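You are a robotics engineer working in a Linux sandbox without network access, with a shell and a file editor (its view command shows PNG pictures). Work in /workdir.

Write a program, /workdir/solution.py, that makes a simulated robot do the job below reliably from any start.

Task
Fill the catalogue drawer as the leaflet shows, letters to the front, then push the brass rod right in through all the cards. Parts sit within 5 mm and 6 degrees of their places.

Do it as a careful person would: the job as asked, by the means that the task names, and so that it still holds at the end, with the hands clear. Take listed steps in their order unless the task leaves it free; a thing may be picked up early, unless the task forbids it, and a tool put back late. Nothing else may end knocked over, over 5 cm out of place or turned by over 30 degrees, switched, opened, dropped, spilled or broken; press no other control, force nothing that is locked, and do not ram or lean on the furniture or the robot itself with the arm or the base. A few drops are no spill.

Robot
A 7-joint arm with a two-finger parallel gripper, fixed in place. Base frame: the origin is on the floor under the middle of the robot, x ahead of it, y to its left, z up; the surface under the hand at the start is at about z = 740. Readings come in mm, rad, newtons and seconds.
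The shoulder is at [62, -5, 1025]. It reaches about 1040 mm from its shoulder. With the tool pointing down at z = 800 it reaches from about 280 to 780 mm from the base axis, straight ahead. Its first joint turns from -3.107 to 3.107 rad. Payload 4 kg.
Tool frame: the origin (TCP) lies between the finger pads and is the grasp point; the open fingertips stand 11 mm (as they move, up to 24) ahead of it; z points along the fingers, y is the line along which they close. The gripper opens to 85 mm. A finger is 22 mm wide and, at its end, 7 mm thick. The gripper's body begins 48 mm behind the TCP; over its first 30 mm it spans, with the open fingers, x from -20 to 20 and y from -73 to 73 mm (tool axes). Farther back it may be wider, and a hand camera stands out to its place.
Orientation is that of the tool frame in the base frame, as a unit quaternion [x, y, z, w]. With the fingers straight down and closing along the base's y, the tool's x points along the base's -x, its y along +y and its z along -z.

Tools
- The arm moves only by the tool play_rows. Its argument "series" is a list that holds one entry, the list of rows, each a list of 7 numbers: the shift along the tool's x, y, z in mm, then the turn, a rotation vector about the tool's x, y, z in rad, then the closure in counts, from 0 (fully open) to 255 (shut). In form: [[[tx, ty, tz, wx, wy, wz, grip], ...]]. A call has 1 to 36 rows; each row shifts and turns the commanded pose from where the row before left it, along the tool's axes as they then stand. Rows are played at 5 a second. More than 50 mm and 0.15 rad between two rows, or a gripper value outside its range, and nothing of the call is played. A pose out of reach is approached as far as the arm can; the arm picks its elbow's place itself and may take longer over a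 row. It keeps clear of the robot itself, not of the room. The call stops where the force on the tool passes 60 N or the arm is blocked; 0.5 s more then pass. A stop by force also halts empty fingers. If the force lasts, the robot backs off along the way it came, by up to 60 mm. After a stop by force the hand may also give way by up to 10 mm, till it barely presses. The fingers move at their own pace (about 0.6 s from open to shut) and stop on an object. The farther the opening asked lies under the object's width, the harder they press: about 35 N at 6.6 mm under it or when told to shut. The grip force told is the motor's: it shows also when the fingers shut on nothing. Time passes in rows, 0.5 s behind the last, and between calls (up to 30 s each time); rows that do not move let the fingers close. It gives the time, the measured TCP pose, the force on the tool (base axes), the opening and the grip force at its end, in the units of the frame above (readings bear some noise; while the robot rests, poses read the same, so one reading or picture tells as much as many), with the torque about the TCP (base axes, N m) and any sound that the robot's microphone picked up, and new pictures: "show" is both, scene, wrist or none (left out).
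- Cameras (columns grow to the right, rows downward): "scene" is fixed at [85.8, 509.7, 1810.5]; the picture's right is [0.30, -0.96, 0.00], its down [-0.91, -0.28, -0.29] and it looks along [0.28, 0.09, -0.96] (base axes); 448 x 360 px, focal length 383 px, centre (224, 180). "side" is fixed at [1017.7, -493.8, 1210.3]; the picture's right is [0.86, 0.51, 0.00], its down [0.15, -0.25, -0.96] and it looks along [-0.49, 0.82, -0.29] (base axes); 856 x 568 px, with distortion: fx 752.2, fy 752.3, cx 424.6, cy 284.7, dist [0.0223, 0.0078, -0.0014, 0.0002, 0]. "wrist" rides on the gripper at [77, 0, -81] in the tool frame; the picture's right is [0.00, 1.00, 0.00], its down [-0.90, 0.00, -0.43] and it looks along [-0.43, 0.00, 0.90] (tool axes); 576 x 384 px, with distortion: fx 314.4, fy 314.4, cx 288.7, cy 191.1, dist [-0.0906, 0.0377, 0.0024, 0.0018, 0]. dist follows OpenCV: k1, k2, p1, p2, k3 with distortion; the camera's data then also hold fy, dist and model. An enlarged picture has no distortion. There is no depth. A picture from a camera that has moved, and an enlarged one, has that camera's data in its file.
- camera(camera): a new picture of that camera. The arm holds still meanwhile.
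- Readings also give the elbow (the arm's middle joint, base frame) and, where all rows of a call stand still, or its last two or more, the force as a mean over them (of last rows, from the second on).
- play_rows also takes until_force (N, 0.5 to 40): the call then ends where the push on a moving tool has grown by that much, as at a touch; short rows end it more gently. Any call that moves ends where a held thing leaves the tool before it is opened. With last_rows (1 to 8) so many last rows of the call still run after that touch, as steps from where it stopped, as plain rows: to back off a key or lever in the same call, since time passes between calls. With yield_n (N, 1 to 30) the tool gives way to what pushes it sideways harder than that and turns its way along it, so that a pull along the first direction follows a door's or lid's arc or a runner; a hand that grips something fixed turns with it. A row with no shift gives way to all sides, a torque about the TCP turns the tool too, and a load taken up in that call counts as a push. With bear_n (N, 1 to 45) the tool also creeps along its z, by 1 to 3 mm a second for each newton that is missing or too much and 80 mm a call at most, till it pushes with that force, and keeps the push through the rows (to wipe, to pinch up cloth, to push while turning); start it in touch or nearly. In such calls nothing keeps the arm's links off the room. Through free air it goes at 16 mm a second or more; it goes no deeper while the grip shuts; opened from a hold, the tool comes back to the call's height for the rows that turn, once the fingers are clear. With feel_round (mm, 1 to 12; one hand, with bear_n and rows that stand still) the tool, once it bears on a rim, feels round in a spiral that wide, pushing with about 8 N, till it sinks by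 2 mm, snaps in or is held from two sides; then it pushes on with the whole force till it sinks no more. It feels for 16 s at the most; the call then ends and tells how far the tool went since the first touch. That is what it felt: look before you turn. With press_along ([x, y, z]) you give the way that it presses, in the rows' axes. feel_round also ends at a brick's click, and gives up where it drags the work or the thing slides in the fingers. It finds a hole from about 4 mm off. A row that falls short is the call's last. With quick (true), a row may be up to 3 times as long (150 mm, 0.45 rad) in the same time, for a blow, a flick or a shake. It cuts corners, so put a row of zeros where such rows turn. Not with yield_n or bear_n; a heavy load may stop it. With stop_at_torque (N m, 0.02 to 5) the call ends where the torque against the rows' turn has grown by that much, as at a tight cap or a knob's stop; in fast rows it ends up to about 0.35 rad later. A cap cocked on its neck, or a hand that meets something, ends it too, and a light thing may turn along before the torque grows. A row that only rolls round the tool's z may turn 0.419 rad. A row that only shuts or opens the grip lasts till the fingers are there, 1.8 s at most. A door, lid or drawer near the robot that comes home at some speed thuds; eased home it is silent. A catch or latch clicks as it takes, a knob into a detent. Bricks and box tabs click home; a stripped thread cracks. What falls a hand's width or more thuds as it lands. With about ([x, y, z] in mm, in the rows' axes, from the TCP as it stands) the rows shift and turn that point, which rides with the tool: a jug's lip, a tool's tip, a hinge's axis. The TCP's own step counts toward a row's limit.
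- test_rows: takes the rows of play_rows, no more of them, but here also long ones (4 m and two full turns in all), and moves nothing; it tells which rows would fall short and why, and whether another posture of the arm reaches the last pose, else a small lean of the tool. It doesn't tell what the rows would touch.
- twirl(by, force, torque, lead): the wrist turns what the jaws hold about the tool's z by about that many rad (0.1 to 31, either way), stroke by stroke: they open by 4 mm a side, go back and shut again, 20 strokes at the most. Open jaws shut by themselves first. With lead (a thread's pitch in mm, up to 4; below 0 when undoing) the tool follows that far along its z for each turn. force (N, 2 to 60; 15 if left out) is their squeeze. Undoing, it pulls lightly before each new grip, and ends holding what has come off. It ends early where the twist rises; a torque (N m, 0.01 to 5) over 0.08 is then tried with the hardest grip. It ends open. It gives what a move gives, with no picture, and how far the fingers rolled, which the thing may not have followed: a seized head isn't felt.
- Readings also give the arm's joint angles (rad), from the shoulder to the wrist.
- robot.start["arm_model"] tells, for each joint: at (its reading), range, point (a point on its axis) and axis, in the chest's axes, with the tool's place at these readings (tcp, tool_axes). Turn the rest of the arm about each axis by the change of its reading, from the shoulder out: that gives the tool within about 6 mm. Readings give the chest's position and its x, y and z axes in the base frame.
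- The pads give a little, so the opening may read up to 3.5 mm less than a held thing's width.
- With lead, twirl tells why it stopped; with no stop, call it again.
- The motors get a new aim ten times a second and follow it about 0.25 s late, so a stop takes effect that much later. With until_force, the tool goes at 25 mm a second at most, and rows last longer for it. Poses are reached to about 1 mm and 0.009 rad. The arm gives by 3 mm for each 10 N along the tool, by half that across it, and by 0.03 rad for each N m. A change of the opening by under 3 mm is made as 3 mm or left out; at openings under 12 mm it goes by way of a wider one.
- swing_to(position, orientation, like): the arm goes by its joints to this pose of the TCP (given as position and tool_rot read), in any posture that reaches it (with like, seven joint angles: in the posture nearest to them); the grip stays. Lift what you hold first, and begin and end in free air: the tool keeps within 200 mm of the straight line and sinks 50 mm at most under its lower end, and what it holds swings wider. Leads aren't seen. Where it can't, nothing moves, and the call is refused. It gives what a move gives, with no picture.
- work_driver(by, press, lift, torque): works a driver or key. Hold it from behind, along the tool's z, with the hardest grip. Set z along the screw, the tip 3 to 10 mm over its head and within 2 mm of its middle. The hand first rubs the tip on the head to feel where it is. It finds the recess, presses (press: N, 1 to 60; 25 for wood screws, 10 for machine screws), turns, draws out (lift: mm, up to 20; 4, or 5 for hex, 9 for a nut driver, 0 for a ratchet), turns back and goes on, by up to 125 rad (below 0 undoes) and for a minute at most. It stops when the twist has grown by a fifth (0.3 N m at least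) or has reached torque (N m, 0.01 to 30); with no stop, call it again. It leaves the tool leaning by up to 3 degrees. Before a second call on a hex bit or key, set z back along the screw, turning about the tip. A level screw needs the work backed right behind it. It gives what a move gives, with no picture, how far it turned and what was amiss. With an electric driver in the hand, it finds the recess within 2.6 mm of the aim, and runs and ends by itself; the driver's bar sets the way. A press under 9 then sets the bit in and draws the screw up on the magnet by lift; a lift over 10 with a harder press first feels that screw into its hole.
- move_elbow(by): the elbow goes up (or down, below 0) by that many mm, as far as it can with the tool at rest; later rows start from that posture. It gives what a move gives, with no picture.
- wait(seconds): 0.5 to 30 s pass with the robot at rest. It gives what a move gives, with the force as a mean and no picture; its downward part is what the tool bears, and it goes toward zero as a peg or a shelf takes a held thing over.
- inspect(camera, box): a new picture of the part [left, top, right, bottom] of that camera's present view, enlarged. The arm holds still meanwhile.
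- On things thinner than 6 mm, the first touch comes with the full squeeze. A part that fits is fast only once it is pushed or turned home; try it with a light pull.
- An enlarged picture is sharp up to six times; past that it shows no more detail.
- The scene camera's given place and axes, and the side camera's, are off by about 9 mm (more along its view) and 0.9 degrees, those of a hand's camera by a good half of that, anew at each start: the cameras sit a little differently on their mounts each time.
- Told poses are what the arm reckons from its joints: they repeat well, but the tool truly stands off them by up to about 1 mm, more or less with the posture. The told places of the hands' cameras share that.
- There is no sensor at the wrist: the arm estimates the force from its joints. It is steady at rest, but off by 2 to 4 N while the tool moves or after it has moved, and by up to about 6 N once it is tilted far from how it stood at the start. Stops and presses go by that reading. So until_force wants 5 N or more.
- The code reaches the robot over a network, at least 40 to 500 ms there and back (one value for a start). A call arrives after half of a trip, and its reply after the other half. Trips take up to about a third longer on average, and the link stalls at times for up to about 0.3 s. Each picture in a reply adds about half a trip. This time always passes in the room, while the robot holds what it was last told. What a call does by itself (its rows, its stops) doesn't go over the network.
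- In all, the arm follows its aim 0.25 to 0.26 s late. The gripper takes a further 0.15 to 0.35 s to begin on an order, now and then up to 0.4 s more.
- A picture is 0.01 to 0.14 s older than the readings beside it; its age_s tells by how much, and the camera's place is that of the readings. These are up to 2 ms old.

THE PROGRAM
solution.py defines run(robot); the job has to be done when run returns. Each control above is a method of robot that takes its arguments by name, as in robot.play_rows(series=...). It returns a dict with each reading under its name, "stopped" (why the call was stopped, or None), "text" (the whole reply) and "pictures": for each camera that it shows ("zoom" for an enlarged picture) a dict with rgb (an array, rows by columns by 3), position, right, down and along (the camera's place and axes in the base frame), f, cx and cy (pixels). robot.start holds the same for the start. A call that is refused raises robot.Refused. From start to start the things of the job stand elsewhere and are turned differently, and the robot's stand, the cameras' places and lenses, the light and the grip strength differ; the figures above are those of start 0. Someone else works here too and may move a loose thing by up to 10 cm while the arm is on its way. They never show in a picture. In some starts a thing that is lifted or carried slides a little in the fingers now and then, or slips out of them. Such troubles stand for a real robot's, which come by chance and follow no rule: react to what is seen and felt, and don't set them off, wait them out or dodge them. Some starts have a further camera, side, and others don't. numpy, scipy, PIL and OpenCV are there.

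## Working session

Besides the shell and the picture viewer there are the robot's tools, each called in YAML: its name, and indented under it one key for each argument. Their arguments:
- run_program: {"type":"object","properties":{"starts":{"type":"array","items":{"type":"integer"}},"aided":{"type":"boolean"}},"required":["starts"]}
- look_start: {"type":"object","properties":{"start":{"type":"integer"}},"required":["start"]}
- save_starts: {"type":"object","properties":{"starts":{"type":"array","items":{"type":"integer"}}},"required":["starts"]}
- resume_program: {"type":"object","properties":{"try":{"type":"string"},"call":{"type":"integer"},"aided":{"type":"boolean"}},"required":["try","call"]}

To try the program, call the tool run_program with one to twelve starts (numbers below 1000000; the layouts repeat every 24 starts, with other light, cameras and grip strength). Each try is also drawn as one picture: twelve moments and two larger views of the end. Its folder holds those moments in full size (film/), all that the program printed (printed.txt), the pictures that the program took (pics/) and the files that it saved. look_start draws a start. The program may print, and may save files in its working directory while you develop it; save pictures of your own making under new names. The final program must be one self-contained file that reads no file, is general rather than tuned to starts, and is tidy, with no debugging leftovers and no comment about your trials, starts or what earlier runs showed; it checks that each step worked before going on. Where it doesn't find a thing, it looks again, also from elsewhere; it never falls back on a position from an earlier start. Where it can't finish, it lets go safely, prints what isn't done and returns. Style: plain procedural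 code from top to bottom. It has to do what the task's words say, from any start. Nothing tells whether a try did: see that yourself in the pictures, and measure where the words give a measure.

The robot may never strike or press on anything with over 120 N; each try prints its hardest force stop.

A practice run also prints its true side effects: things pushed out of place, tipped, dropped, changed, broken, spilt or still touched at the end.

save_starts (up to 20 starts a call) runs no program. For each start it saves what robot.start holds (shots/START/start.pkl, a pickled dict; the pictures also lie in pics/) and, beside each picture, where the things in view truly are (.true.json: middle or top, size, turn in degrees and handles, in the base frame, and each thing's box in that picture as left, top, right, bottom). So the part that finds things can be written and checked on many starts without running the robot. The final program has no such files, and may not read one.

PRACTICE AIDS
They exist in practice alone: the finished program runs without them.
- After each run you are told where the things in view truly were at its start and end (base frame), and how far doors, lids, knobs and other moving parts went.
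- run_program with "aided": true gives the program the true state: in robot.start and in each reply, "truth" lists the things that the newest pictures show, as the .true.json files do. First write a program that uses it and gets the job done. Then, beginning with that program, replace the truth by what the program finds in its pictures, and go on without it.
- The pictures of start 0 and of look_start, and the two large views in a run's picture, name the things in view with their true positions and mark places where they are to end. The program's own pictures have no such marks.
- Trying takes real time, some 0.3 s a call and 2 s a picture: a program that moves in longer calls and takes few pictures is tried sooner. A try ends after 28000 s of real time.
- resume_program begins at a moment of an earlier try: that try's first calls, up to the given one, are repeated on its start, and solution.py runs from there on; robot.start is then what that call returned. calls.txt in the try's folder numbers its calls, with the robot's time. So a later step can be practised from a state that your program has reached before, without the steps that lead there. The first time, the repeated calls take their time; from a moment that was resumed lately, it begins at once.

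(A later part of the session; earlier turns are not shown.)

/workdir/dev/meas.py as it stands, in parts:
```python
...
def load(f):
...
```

run_program:
  starts: [118,119,120,121,122,123,124,125,126,127,128,129]
  aided: false

```text
start 118: the program ran to its end; ended at 638 s after 329 calls; force stops 0; side effects: none; picture: runs/039_start118/film.png
truly, at the start (base frame, mm): catalogue drawer middle [321.0, 507.0, 789.0], turned -48.0 degrees; red card pack middle [400.0, 248.0, 797.0], turned -44.0 degrees; yellow card pack middle [46.0, 510.0, 797.0], turned -45.0 degrees; green card pack middle [452.0, 302.0, 797.0], turned -44.0 degrees; blue card pack middle [152.0, 616.0, 797.0], turned -45.0 degrees; pink card pack middle [348.0, 193.0, 797.0], turned -44.0 degrees; grey card pack middle [99.0, 563.0, 797.0], turned -45.0 degrees; follower block middle [-10.0, 727.0, 790.0], turned 57.0 degrees; brass rod middle [519.0, 190.0, 768.0], turned -44.0 degrees; card board middle [71.0, 591.0, 755.0], turned -45.0 degrees
truly, at the end (base frame, mm): catalogue drawer middle [343.0, 497.0, 789.0], turned -53.0 degrees; red card pack middle [287.0, 455.0, 793.0], turned -53.0 degrees; yellow card pack middle [304.0, 469.0, 793.0], turned -53.0 degrees; green card pack middle [322.0, 483.0, 793.0], turned -53.0 degrees; blue card pack middle [340.0, 496.0, 793.0], turned -53.0 degrees; pink card pack middle [357.0, 509.0, 793.0], turned -53.0 degrees; grey card pack middle [375.0, 522.0, 793.0], turned -53.0 degrees; follower block middle [397.0, 537.0, 798.0], turned -53.0 degrees; brass rod middle [331.0, 488.0, 758.0], turned -53.0 degrees; card board middle [71.0, 591.0, 755.0], turned -45.0 degrees; card and rod board middle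 [430.0, 220.0, 756.0], turned -44.0 degrees; catalogue leaflet middle [452.0, 734.0, 873.0], turned -47.0 degrees
The drawer is filled and the rod is home.

start 119: the program ran to its end; ended at 710 s after 374 calls; force stops 0; side effects: none; picture: runs/039_start119/film.png
truly, at the start (base frame, mm): catalogue drawer middle [323.0, 566.0, 789.0], turned -35.0 degrees; red card pack middle [398.0, 320.0, 797.0], turned -44.0 degrees; yellow card pack middle [42.0, 576.0, 797.0], turned -44.0 degrees; green card pack middle [450.0, 374.0, 797.0], turned -44.0 degrees; blue card pack middle [147.0, 683.0, 797.0], turned -44.0 degrees; pink card pack middle [345.0, 267.0, 797.0], turned -44.0 degrees; grey card pack middle [94.0, 629.0, 797.0], turned -44.0 degrees; follower block middle [136.0, 786.0, 790.0], turned 135.0 degrees; brass rod middle [516.0, 261.0, 768.0], turned -44.0 degrees; card and rod board middle [426.0, 292.0, 756.0], turned -44.0 degrees
truly, at the end (base frame, mm): catalogue drawer middle [339.0, 580.0, 789.0], turned -39.0 degrees; red card pack middle [295.0, 527.0, 793.0], turned -39.0 degrees; yellow card pack middle [308.0, 544.0, 793.0], turned -39.0 degrees; green card pack middle [322.0, 561.0, 793.0], turned -39.0 degrees; blue card pack middle [336.0, 578.0, 793.0], turned -39.0 degrees; pink card pack middle [350.0, 595.0, 793.0], turned -39.0 degrees; grey card pack middle [365.0, 612.0, 793.0], turned -39.0 degrees; follower block middle [382.0, 634.0, 798.0], turned -39.0 degrees; brass rod middle [329.0, 570.0, 758.0], turned -39.0 degrees; card and rod board middle [427.0, 292.0, 756.0], turned -45.0 degrees; card board middle [65.0, 657.0, 755.0], turned -44.0 degrees; catalogue leaflet middle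 [489.0, 780.0, 873.0], turned -48.0 degrees
The drawer is filled and the rod is home.

start 120: the program ran to its end; ended at 1053 s after 533 calls; force stops 0; side effects: none; picture: runs/039_start120/film.png
truly, at the start (base frame, mm): catalogue drawer middle [442.0, 554.0, 789.0], turned 154.0 degrees; red card pack middle [589.0, 354.0, 797.0], turned -41.0 degrees; yellow card pack middle [204.0, 614.0, 797.0], turned -47.0 degrees; green card pack middle [638.0, 411.0, 797.0], turned -41.0 degrees; blue card pack middle [314.0, 717.0, 797.0], turned -47.0 degrees; pink card pack middle [540.0, 298.0, 797.0], turned -41.0 degrees; grey card pack middle [259.0, 666.0, 797.0], turned -47.0 degrees; follower block middle [91.0, 819.0, 755.0], turned 30.0 degrees; brass rod middle [710.0, 303.0, 768.0], turned -41.0 degrees; card and rod board middle [619.0, 328.0, 756.0], turned -41.0 degrees
truly, at the end (base frame, mm): catalogue drawer middle [527.0, 590.0, 789.0], turned -44.0 degrees; red card pack middle [478.0, 541.0, 793.0], turned -44.0 degrees; yellow card pack middle [494.0, 556.0, 793.0], turned -44.0 degrees; green card pack middle [509.0, 573.0, 793.0], turned -44.0 degrees; blue card pack middle [525.0, 588.0, 793.0], turned -44.0 degrees; pink card pack middle [540.0, 605.0, 793.0], turned -44.0 degrees; grey card pack middle [555.0, 620.0, 793.0], turned -44.0 degrees; follower block middle [574.0, 638.0, 798.0], turned -44.0 degrees; brass rod middle [517.0, 580.0, 758.0], turned -44.0 degrees; card and rod board middle [618.0, 329.0, 756.0], turned -41.0 degrees; card board middle [232.0, 695.0, 755.0], turned -47.0 degrees; catalogue leaflet middle [675.0, 784.0, 873.0], turned -36.0 degrees
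The drawer is filled and the rod is home.

start 121: the program ran to its end; ended at 764 s after 343 calls; force stops 0; side effects: none; picture: runs/039_start121/film.png
truly, at the start (base frame, mm): catalogue drawer middle [499.0, 464.0, 789.0], turned -63.0 degrees; red card pack middle [583.0, 225.0, 797.0], turned -48.0 degrees; yellow card pack middle [223.0, 475.0, 797.0], turned -45.0 degrees; green card pack middle [639.0, 275.0, 797.0], turned -48.0 degrees; blue card pack middle [329.0, 581.0, 797.0], turned -45.0 degrees; pink card pack middle [528.0, 175.0, 797.0], turned -48.0 degrees; grey card pack middle [276.0, 528.0, 797.0], turned -45.0 degrees; follower block middle [123.0, 668.0, 790.0], turned -154.0 degrees; brass rod middle [698.0, 159.0, 768.0], turned -48.0 degrees; card board middle [247.0, 556.0, 755.0], turned -45.0 degrees
truly, at the end (base frame, mm): catalogue drawer middle [529.0, 442.0, 789.0], turned -61.0 degrees; red card pack middle [468.0, 409.0, 793.0], turned -61.0 degrees; yellow card pack middle [487.0, 419.0, 793.0], turned -61.0 degrees; green card pack middle [507.0, 430.0, 793.0], turned -61.0 degrees; blue card pack middle [526.0, 441.0, 793.0], turned -61.0 degrees; pink card pack middle [545.0, 452.0, 793.0], turned -61.0 degrees; grey card pack middle [565.0, 462.0, 793.0], turned -61.0 degrees; follower block middle [588.0, 474.0, 798.0], turned -61.0 degrees; brass rod middle [516.0, 436.0, 758.0], turned -61.0 degrees; card board middle [247.0, 556.0, 755.0], turned -45.0 degrees; card and rod board middle [611.0, 195.0, 756.0], turned -48.0 degrees; book mailer front wall middle [465.0, 462.0, 571.0], turned to 0.0 degrees (shut 90.0, open 0.0); catalogue leaflet middle [752.0, 563.0, 873.0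], turned -45.0 degrees
truly, parts that move: book mailer front wall turns from 90 (shut) to 0 (open) degrees: 0 at the start, 0 to 0 on the way, 0 at the end
The drawer is filled and the rod is home.

start 122: the program ran to its end; ended at 676 s after 352 calls; force stops 0; side effects: none; picture: runs/039_start122/film.png
truly, at the start (base frame, mm): catalogue drawer middle [343.0, 583.0, 789.0], turned -50.0 degrees; red card pack middle [403.0, 320.0, 797.0], turned -45.0 degrees; yellow card pack middle [20.0, 587.0, 797.0], turned -56.0 degrees; green card pack middle [456.0, 373.0, 797.0], turned -45.0 degrees; blue card pack middle [144.0, 671.0, 797.0], turned -56.0 degrees; pink card pack middle [350.0, 267.0, 797.0], turned -45.0 degrees; grey card pack middle [82.0, 629.0, 797.0], turned -56.0 degrees; follower block middle [68.0, 800.0, 802.0], turned -11.0 degrees; brass rod middle [520.0, 259.0, 768.0], turned -45.0 degrees; card board middle [59.0, 662.0, 755.0], turned -56.0 degrees
truly, at the end (base frame, mm): catalogue drawer middle [352.0, 590.0, 789.0], turned -40.0 degrees; red card pack middle [307.0, 537.0, 793.0], turned -40.0 degrees; yellow card pack middle [321.0, 553.0, 793.0], turned -40.0 degrees; green card pack middle [336.0, 571.0, 793.0], turned -40.0 degrees; blue card pack middle [350.0, 588.0, 793.0], turned -40.0 degrees; pink card pack middle [364.0, 605.0, 793.0], turned -40.0 degrees; grey card pack middle [379.0, 621.0, 793.0], turned -40.0 degrees; follower block middle [396.0, 641.0, 798.0], turned 140.0 degrees; brass rod middle [342.0, 579.0, 758.0], turned -40.0 degrees; card and rod board middle [431.0, 291.0, 756.0], turned -45.0 degrees; card board middle [59.0, 662.0, 755.0], turned -56.0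 degrees; catalogue leaflet middle [554.0, 728.0, 873.0], turned -48.0 degrees
The drawer is filled and the rod is home.

start 123: the program ran to its end; ended at 705 s after 337 calls; force stops 0; side effects: none; picture: runs/039_start123/film.png
truly, at the start (base frame, mm): catalogue drawer middle [429.0, 578.0, 789.0], turned -48.0 degrees; red card pack middle [471.0, 312.0, 797.0], turned -33.0 degrees; yellow card pack middle [111.0, 571.0, 797.0], turned -45.0 degrees; green card pack middle [511.0, 375.0, 797.0], turned -33.0 degrees; blue card pack middle [217.0, 676.0, 797.0], turned -45.0 degrees; pink card pack middle [430.0, 249.0, 797.0], turned -33.0 degrees; grey card pack middle [164.0, 624.0, 797.0], turned -45.0 degrees; follower block middle [135.0, 756.0, 802.0], turned -151.0 degrees; brass rod middle [598.0, 278.0, 768.0], turned -33.0 degrees; card and rod board middle [504.0, 290.0, 756.0], turned -33.0 degrees
truly, at the end (base frame, mm): catalogue drawer middle [431.0, 596.0, 789.0], turned -45.0 degrees; red card pack middle [382.0, 547.0, 793.0], turned -45.0 degrees; yellow card pack middle [397.0, 563.0, 793.0], turned -45.0 degrees; green card pack middle [414.0, 580.0, 793.0], turned -45.0 degrees; blue card pack middle [429.0, 595.0, 793.0], turned -45.0 degrees; pink card pack middle [446.0, 610.0, 793.0], turned -45.0 degrees; grey card pack middle [461.0, 625.0, 793.0], turned -45.0 degrees; follower block middle [478.0, 645.0, 798.0], turned 135.0 degrees; brass rod middle [421.0, 586.0, 758.0], turned -45.0 degrees; card board middle [136.0, 652.0, 755.0], turned -45.0 degrees; card and rod board middle [504.0, 290.0, 756.0], turned -33.0 degrees; catalogue leaflet middle [606.0, 756.0, 873.0], turned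 -45.0 degrees
The drawer is filled and the rod is home.

start 124: the program ran to its end; ended at 653 s after 337 calls; force stops 0; side effects: none; picture: runs/039_start124/film.png
truly, at the start (base frame, mm): catalogue drawer middle [431.0, 453.0, 789.0], turned -17.0 degrees; red card pack middle [515.0, 210.0, 797.0], turned -42.0 degrees; yellow card pack middle [143.0, 485.0, 797.0], turned -44.0 degrees; green card pack middle [565.0, 266.0, 797.0], turned -42.0 degrees; blue card pack middle [247.0, 593.0, 797.0], turned -44.0 degrees; pink card pack middle [465.0, 155.0, 797.0], turned -42.0 degrees; grey card pack middle [195.0, 539.0, 797.0], turned -44.0 degrees; follower block middle [69.0, 594.0, 802.0], turned -158.0 degrees; brass rod middle [635.0, 156.0, 768.0], turned -42.0 degrees; card and rod board middle [545.0, 184.0, 756.0], turned -42.0 degrees; catalogue leaflet middle [696.0, 588.0, 873.0], turned -38.0 degrees
truly, at the end (base frame, mm): catalogue drawer middle [465.0, 452.0, 789.0], turned -57.0 degrees; red card pack middle [407.0, 415.0, 793.0], turned -57.0 degrees; yellow card pack middle [425.0, 426.0, 793.0], turned -57.0 degrees; green card pack middle [444.0, 439.0, 793.0], turned -57.0 degrees; blue card pack middle [462.0, 452.0, 793.0], turned -57.0 degrees; pink card pack middle [481.0, 463.0, 793.0], turned -57.0 degrees; grey card pack middle [500.0, 475.0, 793.0], turned -57.0 degrees; follower block middle [522.0, 489.0, 798.0], turned -57.0 degrees; brass rod middle [453.0, 444.0, 758.0], turned -57.0 degrees; card board middle [166.0, 566.0, 755.0], turned -44.0 degrees; card and rod board middle [545.0, 184.0, 756.0], turned -42.0 degrees; catalogue leaflet middle [696.0, 588.0, 873.0], turned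 -38.0 degrees
The drawer is filled and the rod is home.

start 125: the program ran to its end; ended at 733 s after 341 calls; force stops 0; side effects: none; picture: runs/039_start125/film.png
truly, at the start (base frame, mm): catalogue drawer middle [461.0, 462.0, 789.0], turned -38.0 degrees; red card pack middle [507.0, 208.0, 797.0], turned -42.0 degrees; yellow card pack middle [132.0, 485.0, 797.0], turned -57.0 degrees; green card pack middle [557.0, 264.0, 797.0], turned -42.0 degrees; blue card pack middle [258.0, 566.0, 797.0], turned -57.0 degrees; pink card pack middle [457.0, 151.0, 797.0], turned -42.0 degrees; grey card pack middle [195.0, 526.0, 797.0], turned -57.0 degrees; follower block middle [110.0, 728.0, 790.0], turned 79.0 degrees; brass rod middle [628.0, 154.0, 768.0], turned -42.0 degrees; card board middle [173.0, 559.0, 755.0], turned -57.0 degrees
truly, at the end (base frame, mm): catalogue drawer middle [476.0, 458.0, 789.0], turned -60.0 degrees; red card pack middle [415.0, 424.0, 793.0], turned -60.0 degrees; yellow card pack middle [434.0, 435.0, 793.0], turned -60.0 degrees; green card pack middle [453.0, 446.0, 793.0], turned -60.0 degrees; blue card pack middle [472.0, 457.0, 793.0], turned -60.0 degrees; pink card pack middle [492.0, 468.0, 793.0], turned -60.0 degrees; grey card pack middle [511.0, 479.0, 793.0], turned -60.0 degrees; follower block middle [534.0, 490.0, 798.0], turned 120.0 degrees; brass rod middle [463.0, 451.0, 758.0], turned -60.0 degrees; card board middle [173.0, 559.0, 755.0], turned -57.0 degrees; card and rod board middle [537.0, 181.0, 756.0], turned -42.0 degrees; catalogue leaflet middle [618.0, 667.0, 873.0], turned -37.0 degrees
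The drawer is filled and the rod is home.

start 126: the program ran to its end; ended at 707 s after 349 calls; force stops 0; side effects: none; picture: runs/039_start126/film.png
truly, at the start (base frame, mm): catalogue drawer middle [345.0, 427.0, 789.0], turned -45.0 degrees; red card pack middle [438.0, 231.0, 797.0], turned -34.0 degrees; yellow card pack middle [50.0, 476.0, 797.0], turned -46.0 degrees; green card pack middle [480.0, 293.0, 797.0], turned -34.0 degrees; blue card pack middle [157.0, 581.0, 797.0], turned -46.0 degrees; pink card pack middle [396.0, 168.0, 797.0], turned -34.0 degrees; grey card pack middle [103.0, 528.0, 797.0], turned -46.0 degrees; follower block middle [-38.0, 529.0, 802.0], turned 39.0 degrees; brass rod middle [565.0, 194.0, 768.0], turned -34.0 degrees; card and rod board middle [471.0, 208.0, 756.0], turned -34.0 degrees; catalogue leaflet middle [545.0, 599.0, 873.0], turned -28.0 degrees; card board middle [76.0, 557.0, 755.0], turned -46.0 degrees
truly, at the end (base frame, mm): catalogue drawer middle [314.0, 425.0, 789.0], turned -63.0 degrees; red card pack middle [252.0, 394.0, 793.0], turned -63.0 degrees; yellow card pack middle [272.0, 403.0, 793.0], turned -63.0 degrees; green card pack middle [291.0, 414.0, 793.0], turned -63.0 degrees; blue card pack middle [311.0, 423.0, 793.0], turned -63.0 degrees; pink card pack middle [330.0, 434.0, 793.0], turned -63.0 degrees; grey card pack middle [352.0, 443.0, 793.0], turned -63.0 degrees; follower block middle [375.0, 456.0, 798.0], turned 117.0 degrees; brass rod middle [301.0, 418.0, 758.0], turned -63.0 degrees; card board middle [76.0, 557.0, 755.0], turned -46.0 degrees; card and rod board middle [471.0, 208.0, 756.0], turned -34.0 degrees; catalogue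 leaflet middle [545.0, 599.0, 873.0], turned -28.0 degrees
The drawer is filled and the rod is home.

start 127: the program ran to its end; ended at 785 s after 355 calls; force stops 0; side effects: none; picture: runs/039_start127/film.png
truly, at the start (base frame, mm): catalogue drawer middle [537.0, 456.0, 789.0], turned -61.0 degrees; red card pack middle [575.0, 212.0, 797.0], turned -44.0 degrees; yellow card pack middle [207.0, 462.0, 797.0], turned -44.0 degrees; green card pack middle [627.0, 266.0, 797.0], turned -44.0 degrees; blue card pack middle [311.0, 570.0, 797.0], turned -44.0 degrees; pink card pack middle [522.0, 158.0, 797.0], turned -44.0 degrees; grey card pack middle [259.0, 516.0, 797.0], turned -44.0 degrees; follower block middle [128.0, 597.0, 802.0], turned -146.0 degrees; brass rod middle [693.0, 153.0, 768.0], turned -44.0 degrees; card board middle [231.0, 543.0, 755.0], turned -44.0 degrees; card and rod board middle [603.0, 184.0, 756.0], turned -44.0 degrees
truly, at the end (base frame, mm): catalogue drawer middle [502.0, 495.0, 789.0], turned -29.0 degrees; red card pack middle [469.0, 434.0, 793.0], turned -29.0 degrees; yellow card pack middle [479.0, 453.0, 793.0], turned -29.0 degrees; green card pack middle [491.0, 473.0, 793.0], turned -29.0 degrees; blue card pack middle [501.0, 493.0, 793.0], turned -29.0 degrees; pink card pack middle [511.0, 513.0, 793.0], turned -29.0 degrees; grey card pack middle [521.0, 532.0, 793.0], turned -29.0 degrees; follower block middle [535.0, 555.0, 798.0], turned -28.0 degrees; brass rod middle [495.0, 482.0, 758.0], turned -29.0 degrees; card and rod board middle [604.0, 184.0, 756.0], turned -44.0 degrees; card board middle [231.0, 543.0, 755.0], turned -44.0 degrees; catalogue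 leaflet middle [749.0, 597.0, 873.0], turned -48.0 degrees
The drawer is filled and the rod is home.

start 128: the program ran to its end; ended at 752 s after 358 calls; force stops 0; side effects: none; picture: runs/039_start128/film.png
truly, at the start (base frame, mm): catalogue drawer middle [428.0, 372.0, 789.0], turned -124.0 degrees; red card pack middle [519.0, 142.0, 797.0], turned -49.0 degrees; yellow card pack middle [152.0, 404.0, 797.0], turned -45.0 degrees; green card pack middle [576.0, 192.0, 797.0], turned -49.0 degrees; blue card pack middle [258.0, 510.0, 797.0], turned -45.0 degrees; pink card pack middle [462.0, 93.0, 797.0], turned -49.0 degrees; grey card pack middle [205.0, 457.0, 797.0], turned -45.0 degrees; follower block middle [192.0, 622.0, 802.0], turned 21.0 degrees; brass rod middle [632.0, 74.0, 768.0], turned -49.0 degrees; card board middle [177.0, 485.0, 755.0], turned -45.0 degrees
truly, at the end (base frame, mm): catalogue drawer middle [493.0, 381.0, 789.0], turned -68.0 degrees; red card pack middle [428.0, 355.0, 793.0], turned -68.0 degrees; yellow card pack middle [449.0, 364.0, 793.0], turned -68.0 degrees; green card pack middle [471.0, 372.0, 793.0], turned -68.0 degrees; blue card pack middle [491.0, 380.0, 793.0], turned -68.0 degrees; pink card pack middle [512.0, 388.0, 793.0], turned -68.0 degrees; grey card pack middle [532.0, 397.0, 793.0], turned -68.0 degrees; follower block middle [557.0, 406.0, 798.0], turned 112.0 degrees; brass rod middle [480.0, 375.0, 758.0], turned -68.0 degrees; card board middle [177.0, 485.0, 755.0], turned -45.0 degrees; card and rod board middle [546.0, 112.0, 756.0], turned -49.0 degrees; catalogue leaflet middle [584.0, 630.0, 873.0], turned -36.0 degrees
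The drawer is filled and the rod is home.

start 129: the program ran to its end; ended at 1152 s after 499 calls; force stops 0; side effects: none; picture: runs/039_start129/film.png
truly, at the start (base frame, mm): catalogue drawer middle [395.0, 503.0, 789.0], turned -21.0 degrees; red card pack middle [479.0, 247.0, 797.0], turned -44.0 degrees; yellow card pack middle [113.0, 517.0, 797.0], turned -38.0 degrees; green card pack middle [531.0, 302.0, 797.0], turned -44.0 degrees; blue card pack middle [206.0, 635.0, 797.0], turned -38.0 degrees; pink card pack middle [427.0, 193.0, 797.0], turned -44.0 degrees; grey card pack middle [159.0, 576.0, 797.0], turned -38.0 degrees; follower block middle [-93.0, 635.0, 755.0], turned 80.0 degrees; brass rod middle [598.0, 190.0, 768.0], turned -44.0 degrees; card and rod board middle [508.0, 220.0, 756.0], turned -44.0 degrees
truly, at the end (base frame, mm): catalogue drawer middle [423.0, 498.0, 789.0], turned -51.0 degrees; red card pack middle [368.0, 455.0, 793.0], turned -51.0 degrees; yellow card pack middle [385.0, 469.0, 793.0], turned -51.0 degrees; green card pack middle [402.0, 483.0, 793.0], turned -51.0 degrees; blue card pack middle [420.0, 497.0, 793.0], turned -51.0 degrees; pink card pack middle [437.0, 511.0, 793.0], turned -51.0 degrees; grey card pack middle [454.0, 525.0, 793.0], turned -51.0 degrees; follower block middle [475.0, 542.0, 798.0], turned -51.0 degrees; brass rod middle [411.0, 490.0, 758.0], turned -51.0 degrees; card board middle [128.0, 601.0, 755.0], turned -38.0 degrees; card and rod board middle [508.0, 220.0, 756.0], turned -44.0 degrees; catalogue leaflet middle [616.0, 664.0, 873.0], turned -37.0 degrees
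The drawer is filled and the rod is home.
```

```bash
cd /workdir; ls runs/039_start120 | head; head -20 runs/039_start120/calls.txt | cut -c1-260; cat runs/039_start120/printed.txt | head
cat > /tmp/m.py <<'E'
import numpy as np
D={118:(-53,[343,497],[[287,455],[304,469],[322,483],[340,496],[357,509],[375,522],[397,537],[331,488]]),
119:(-39,[339,580],[[295,527],[308,544],[322,561],[336,578],[350,595],[365,612],[382,634],[329,570]]),
120:(-44,[527,590],[[478,541],[494,556],[509,573],[525,588],[540,605],[555,620],[574,638],[517,580]]),
121:(-61,[529,442],[[468,409],[487,419],[507,430],[526,441],[545,452],[565,462],[588,474],[516,436]]),
122:(-40,[352,590],[[307,537],[321,553],[336,571],[350,588],[364,605],[379,621],[396,641],[342,579]]),
123:(-45,[431,596],[[382,547],[397,563],[414,580],[429,595],[446,610],[461,625],[478,645],[421,586]]),
124:(-57,[465,452],[[407,415],[425,426],[444,439],[462,452],[481,463],[500,475],[522,489],[453,444]]),
125:(-60,[476,458],[[415,424],[434,435],[453,446],[472,457],[492,468],[511,479],[534,490],[463,451]]),
126:(-63,[314,425],[[252,394],[272,403],[291,414],[311,423],[330,434],[352,443],[375,456],[301,418]]),
127:(-29,[502,495],[[469,434],[479,453],[491,473],[501,493],[511,513],[521,532],[535,555],[495,482]]),
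128:(-68,[493,381],[[428,355],[449,364],[471,372],[491,380],[512,388],[532,397],[557,406],[480,375]]),
129:(-51,[423,498],[[368,455],[385,469],[402,483],[420,497],[437,511],[454,525],[475,542],[411,490]])}
nom=np.array([-69.5,-47.5,-25.5,-3.5,18.5,40.5,66.5,-14.5])
for s,(a,c,P) in D.items():
    a=np.radians(a);R=np.array([[np.cos(a),-np.sin(a)],[np.sin(a),np.cos(a)]])
    L=(np.array(P)-c)@R;L[:,1]-=nom
    print(s,'dy',L[:,1].round(1),'worst',np.hypot(*L.T).max().round(1))
E
python /tmp/m.py
```

```text
calls.txt
film
film.png
pics
printed.txt
solution.py
1 1.6 s play_rows
2 5.2 s swing_to
3 6.2 s play_rows
4 6.3 s inspect
5 9.1 s play_rows
6 9.1 s inspect
7 10.7 s play_rows
8 19.5 s swing_to
9 20.3 s play_rows
10 20.4 s inspect
11 22.6 s play_rows
12 22.7 s inspect
13 24.8 s play_rows
14 24.9 s inspect
15 42.3 s play_rows
16 48.0 s swing_to
17 48.8 s play_rows
18 48.9 s inspect
19 49.7 s play_rows
20 58.7 s swing_to
The drawer is filled and the rod is home.
118 dy [-0.5 -0.5  0.3  0.5 -0.1  0.1  0.7 -0.5] worst 1.5
119 dy [0.6 0.  0.  0.1 0.1 0.7 2.5 0.4] worst 2.6
120 dy [0.2 0.1 0.8 0.7 1.3 0.5 0.7 0.4] worst 1.7
121 dy [ 0.1 -0.4  0.4  0.4  0.3  0.7  0.6  0.2] worst 1.1
122 dy [-0.  -0.8  0.7  0.7  0.7  0.6  0.9 -0.4] worst 1.3
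123 dy [0.2 0.1 2.2 1.4 2.  1.2 1.4 0.4] worst 2.3
124 dy [ 0.7 -0.2  0.8  1.   0.9  1.4  1.5  0.1] worst 1.9
125 dy [-0.3 -0.4 -0.4 -0.5  0.4  0.3 -0.3 -0.3] worst 1.3
126 dy [ 0.2  0.1  0.  -0.1 -0.2  1.5  1.9 -0.3] worst 2.0
127 dy [ 0.1 -0.4  0.9  1.3  1.6  1.1  2.  -0.3] worst 2.0
128 dy [-0.5  0.3  1.7  1.3  1.7  1.7  2.2  0.2] worst 2.3
129 dy [-0.3 -0.3 -0.3  0.5  0.6  0.6  1.6  0.1] worst 2.2
```

View /workdir/runs/039_start129/film.png

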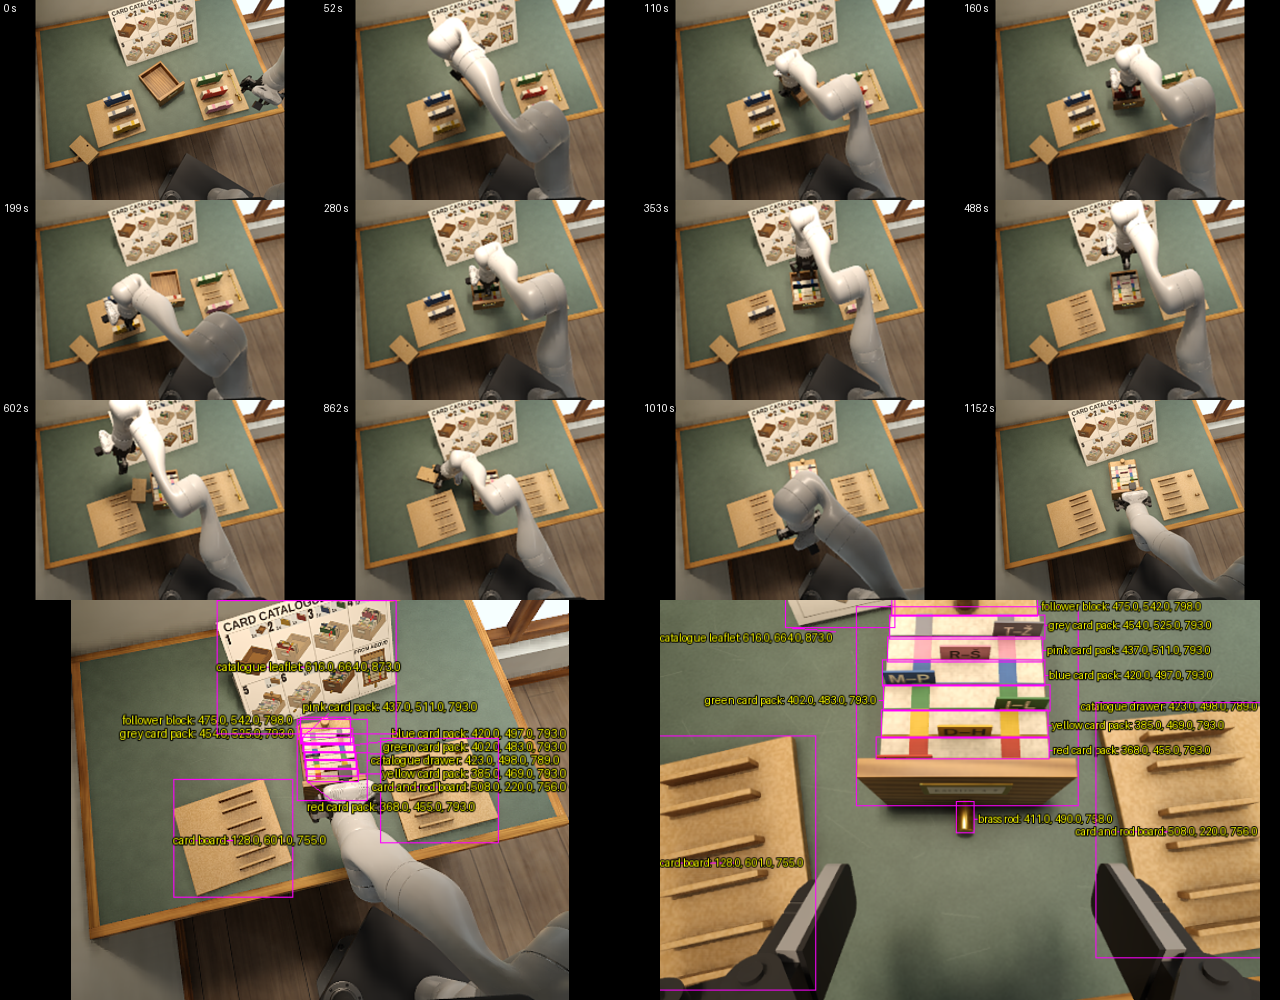

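```bash
cd /workdir && ls runs/039_start129/pics | head -8; ls runs/039_start129/pics | wc -l; ls runs/039_start129/film; cat runs/039_start129/pics/$(ls runs/039_start129/pics | grep json | sed -n 5p) | head -40; awk '{print $4}' runs/039_start129/calls.txt | sort | uniq -c; grep -v "play_rows$\|swing_to$\|inspect$" runs/039_start1*/calls.txt | head -20
```

```text
000_scene.json
000_scene.png
000_side.json
000_side.png
000_wrist.json
000_wrist.png
005_zoom.json
005_zoom.png
196
00_0s.png
01_52s.png
02_110s.png
03_160s.png
04_199s.png
05_280s.png
06_353s.png
07_488s.png
08_602s.png
09_862s.png
10_1010s.png
11_1152s.png
{"position": [278.5, 182.8, 1189.7], "right": [-0.2432, 0.97, 0.0007], "down": [0.8816, 0.2207, 0.4171], "along": [0.4045, 0.1021, -0.9089], "f": 296.6, "cx": 290.4, "cy": 192.6, "age_s": 0.027}     95 inspect
    347 play_rows
     49 swing_to
```

```bash
cd /workdir && for s in $(seq 118 129); do echo -n "$s inspects $(grep -c inspect runs/039_start$s/calls.txt) swings $(grep -c swing runs/039_start$s/calls.txt) long gaps: "; awk 'NR>1 && $2-p>14 {printf "%d(%ds) ", $1, $2-p} {p=$2}' runs/039_start$s/calls.txt; echo; done; cat dev/mont.py
```

```text
118 inspects 69 swings 28 long gaps: 15(17s) 27(31s) 
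119 inspects 77 swings 34 long gaps: 15(17s) 27(31s) 
120 inspects 112 swings 49 long gaps: 15(17s) 27(31s) 269(19s) 
121 inspects 70 swings 31 long gaps: 13(17s) 25(32s) 
122 inspects 72 swings 32 long gaps: 15(17s) 27(31s) 
123 inspects 69 swings 30 long gaps: 16(16s) 28(32s) 
124 inspects 69 swings 32 long gaps: 13(16s) 25(31s) 
125 inspects 71 swings 31 long gaps: 15(17s) 27(32s) 
126 inspects 74 swings 33 long gaps: 13(17s) 25(31s) 128(14s) 
127 inspects 71 swings 33 long gaps: 13(17s) 25(32s) 
128 inspects 73 swings 36 long gaps: 15(17s) 27(31s) 39(23s) 
129 inspects 95 swings 49 long gaps: 15(17s) 27(31s) 281(15s) 293(23s) 
import sys,cv2,numpy as np
out=sys.argv[1]; cols=int(sys.argv[2]); sc=float(sys.argv[3]); fs=sys.argv[4:]
ims=[cv2.imread(f) for f in fs]
ims=[cv2.resize(i,None,fx=sc,fy=sc,interpolation=cv2.INTER_CUBIC if sc>1 else cv2.INTER_AREA) for i in ims]
H=max(i.shape[0] for i in ims);W=max(i.shape[1] for i in ims)
rows=-(-len(ims)//cols)
M=np.zeros((rows*H,cols*W,3),np.uint8)
for k,i in enumerate(ims):
    M[k//cols*H:k//cols*H+i.shape[0],k%cols*W:k%cols*W+i.shape[1]]=i
    cv2.putText(M,fs[k].split('/')[-1][:-4],(k%cols*W+3,k//cols*H+14),0,0.5,(0,255,255),1)
cv2.imwrite(out,M)
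```

```bash
cd /workdir && python dev/mont.py pics/a.png 7 0.38 $(ls runs/039_start129/pics/*_zoom.png | sed -n 44,92p) && python dev/mont.py pics/b.png 10 0.29 $(ls runs/039_start120/pics/*_zoom.png | sed -n 9,108p)
```

```text
(no output)
```

View /workdir/pics/a.png

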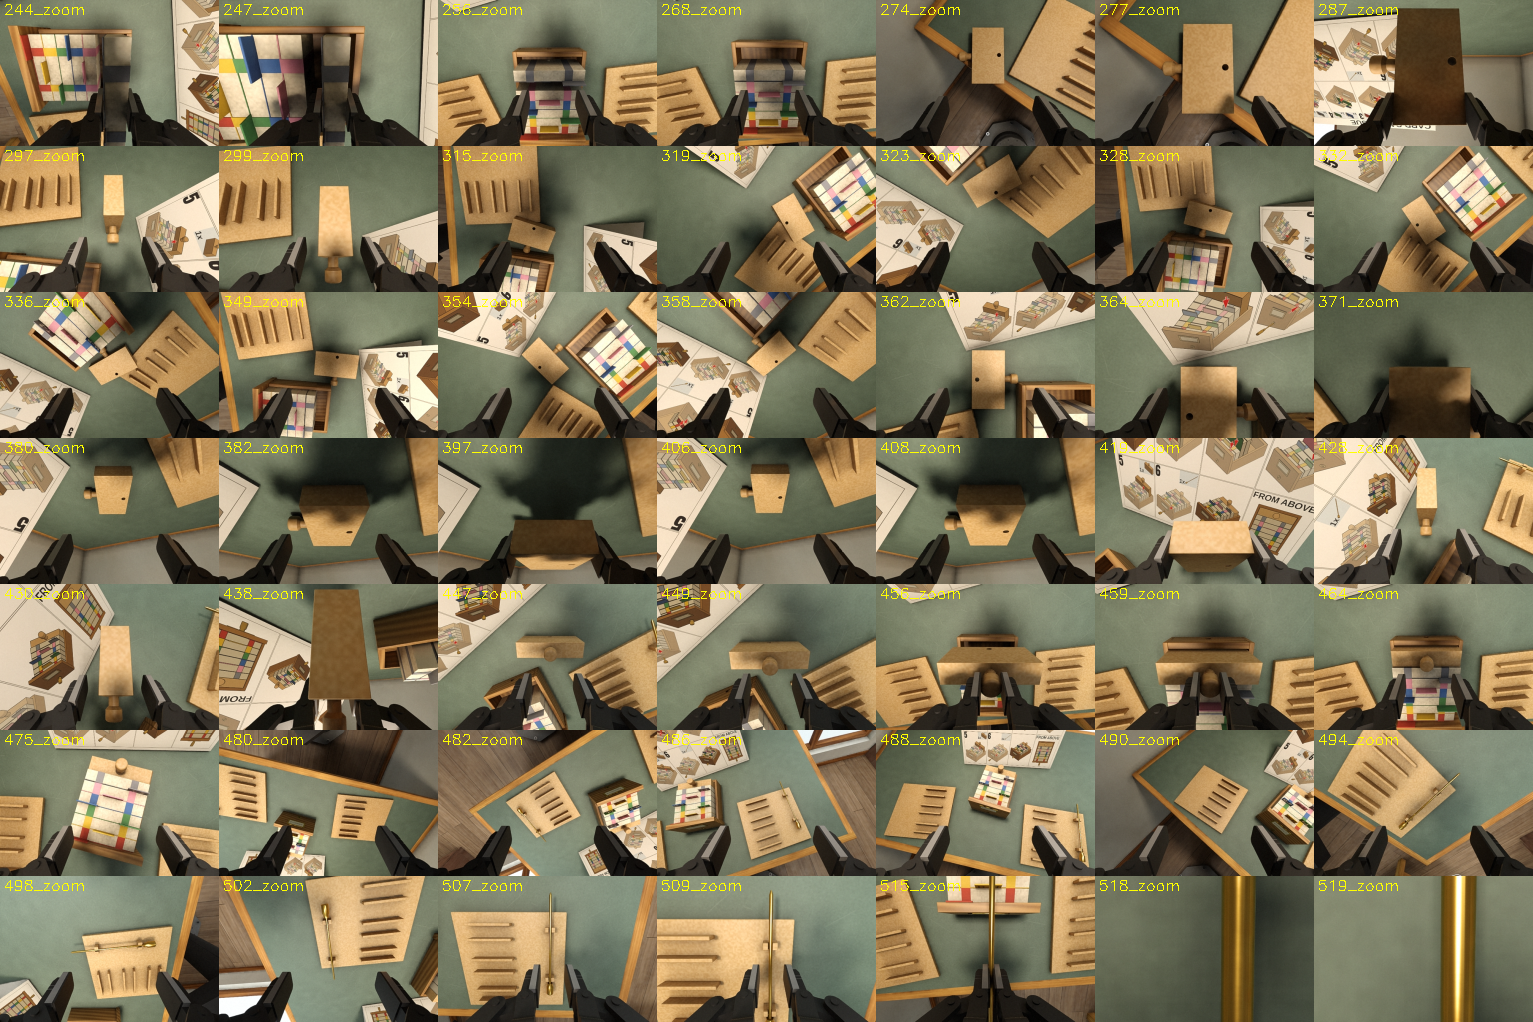

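View /workdir/pics/b.png

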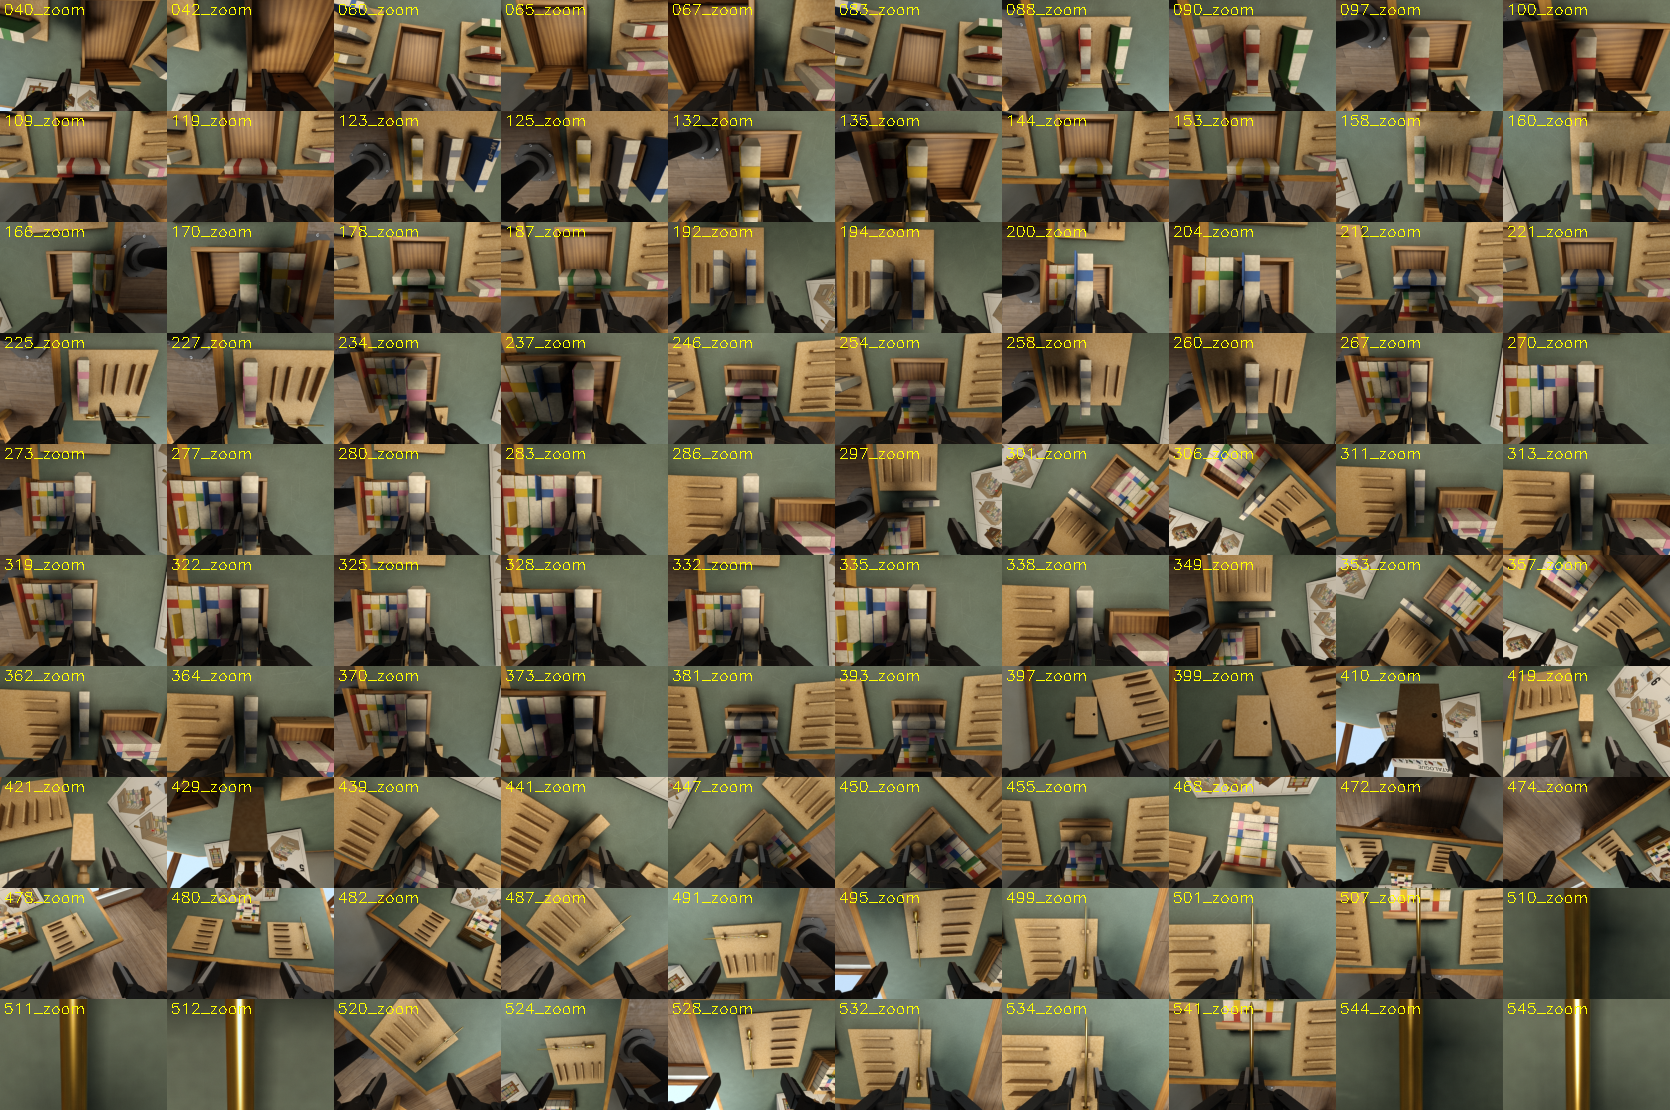

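```bash
cd /workdir && P=runs/039_start120/pics; python dev/mont.py pics/a.png 3 0.9 $P/267_zoom.png $P/270_zoom.png $P/277_zoom.png $P/322_zoom.png $P/370_zoom.png $P/373_zoom.png; python - <<'E'
import json,numpy as np
for n in (234,237,267,270,273,277,280,283,319,322,325,328,332,335,370,373):
    j=json.load(open(f'/workdir/runs/039_start120/pics/{n}_zoom.json'))
    R=np.array([j['right'],j['down'],j['along']]).T
    # tool axes
    A=np.array([[0,1,0],[-.9025,0,-.4305],[-.4305,0,.9025]]).T
    T=R@A.T; p=np.array(j['position'])-T@[77,0,-81]
    print(n,p.round(1),T[:,2].round(3),T[:,0].round(3))
E
sed -n 255,285p runs/039_start120/calls.txt | tr '\n' ';'
```

```text
234 [434.  497.5 934.9] [ 0.001 -0.    -1.   ] [-0.711  0.703 -0.001]
237 [435.1 498.  842.7] [-0.     0.004 -1.   ] [-0.711  0.703  0.003]
267 [450.9 511.8 932.1] [-0.06   0.06  -0.996] [-0.709  0.699  0.085]
270 [459.1 504.3 860.7] [-0.268  0.262 -0.927] [-0.659  0.652  0.375]
273 [453.5 508.6 943.3] [-0.219  0.218 -0.951] [-0.675  0.67   0.309]
277 [448.9 514.  871. ] [-0.169  0.17  -0.971] [-0.695  0.678  0.239]
280 [452.9 509.4 942.6] [-0.209  0.205 -0.956] [-0.683  0.669  0.293]
283 [458.4 504.7 861.8] [-0.243  0.24  -0.94 ] [-0.672  0.657  0.342]
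319 [450.8 511.5 932. ] [-0.063  0.062 -0.996] [-0.709  0.7    0.088]
322 [455.7 507.1 860.9] [-0.19   0.187 -0.964] [-0.689  0.674  0.266]
325 [450.3 511.6 932.3] [-0.221  0.22  -0.95 ] [-0.674  0.669  0.312]
328 [447.7 516.  864.4] [-0.165  0.165 -0.972] [-0.692  0.684  0.233]
332 [450.3 512.2 933.2] [-0.224  0.219 -0.95 ] [-0.679  0.664  0.313]
335 [456.  508.2 854.2] [-0.245  0.244 -0.938] [-0.675  0.652  0.345]
370 [451.2 511.9 931.5] [-0.062  0.058 -0.996] [-0.71   0.699  0.085]
373 [451.5 511.  842. ] [-0.076  0.074 -0.994] [-0.709  0.697  0.106]
255 489.9 s play_rows;256 490.7 s play_rows;257 492.0 s play_rows;258 497.2 s swing_to;259 498.0 s play_rows;260 498.1 s inspect;261 498.9 s play_rows;262 507.2 s swing_to;263 508.0 s play_rows;264 508.1 s inspect;265 508.9 s play_rows;266 513.8 s swing_to;267 514.6 s play_rows;268 514.6 s inspect;269 533.6 s play_rows;270 541.2 s swing_to;271 542.1 s play_rows;272 542.2 s inspect;273 543.3 s play_rows;274 543.4 s inspect;275 544.3 s play_rows;276 546.6 s play_rows;277 548.7 s play_rows;278 549.9 s play_rows;279 553.9 s play_rows;280 554.0 s inspect;281 555.7 s play_rows;282 559.3 s play_rows;283 559.4 s inspect;284 561.5 s play_rows;285 563.1 s play_rows;
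```

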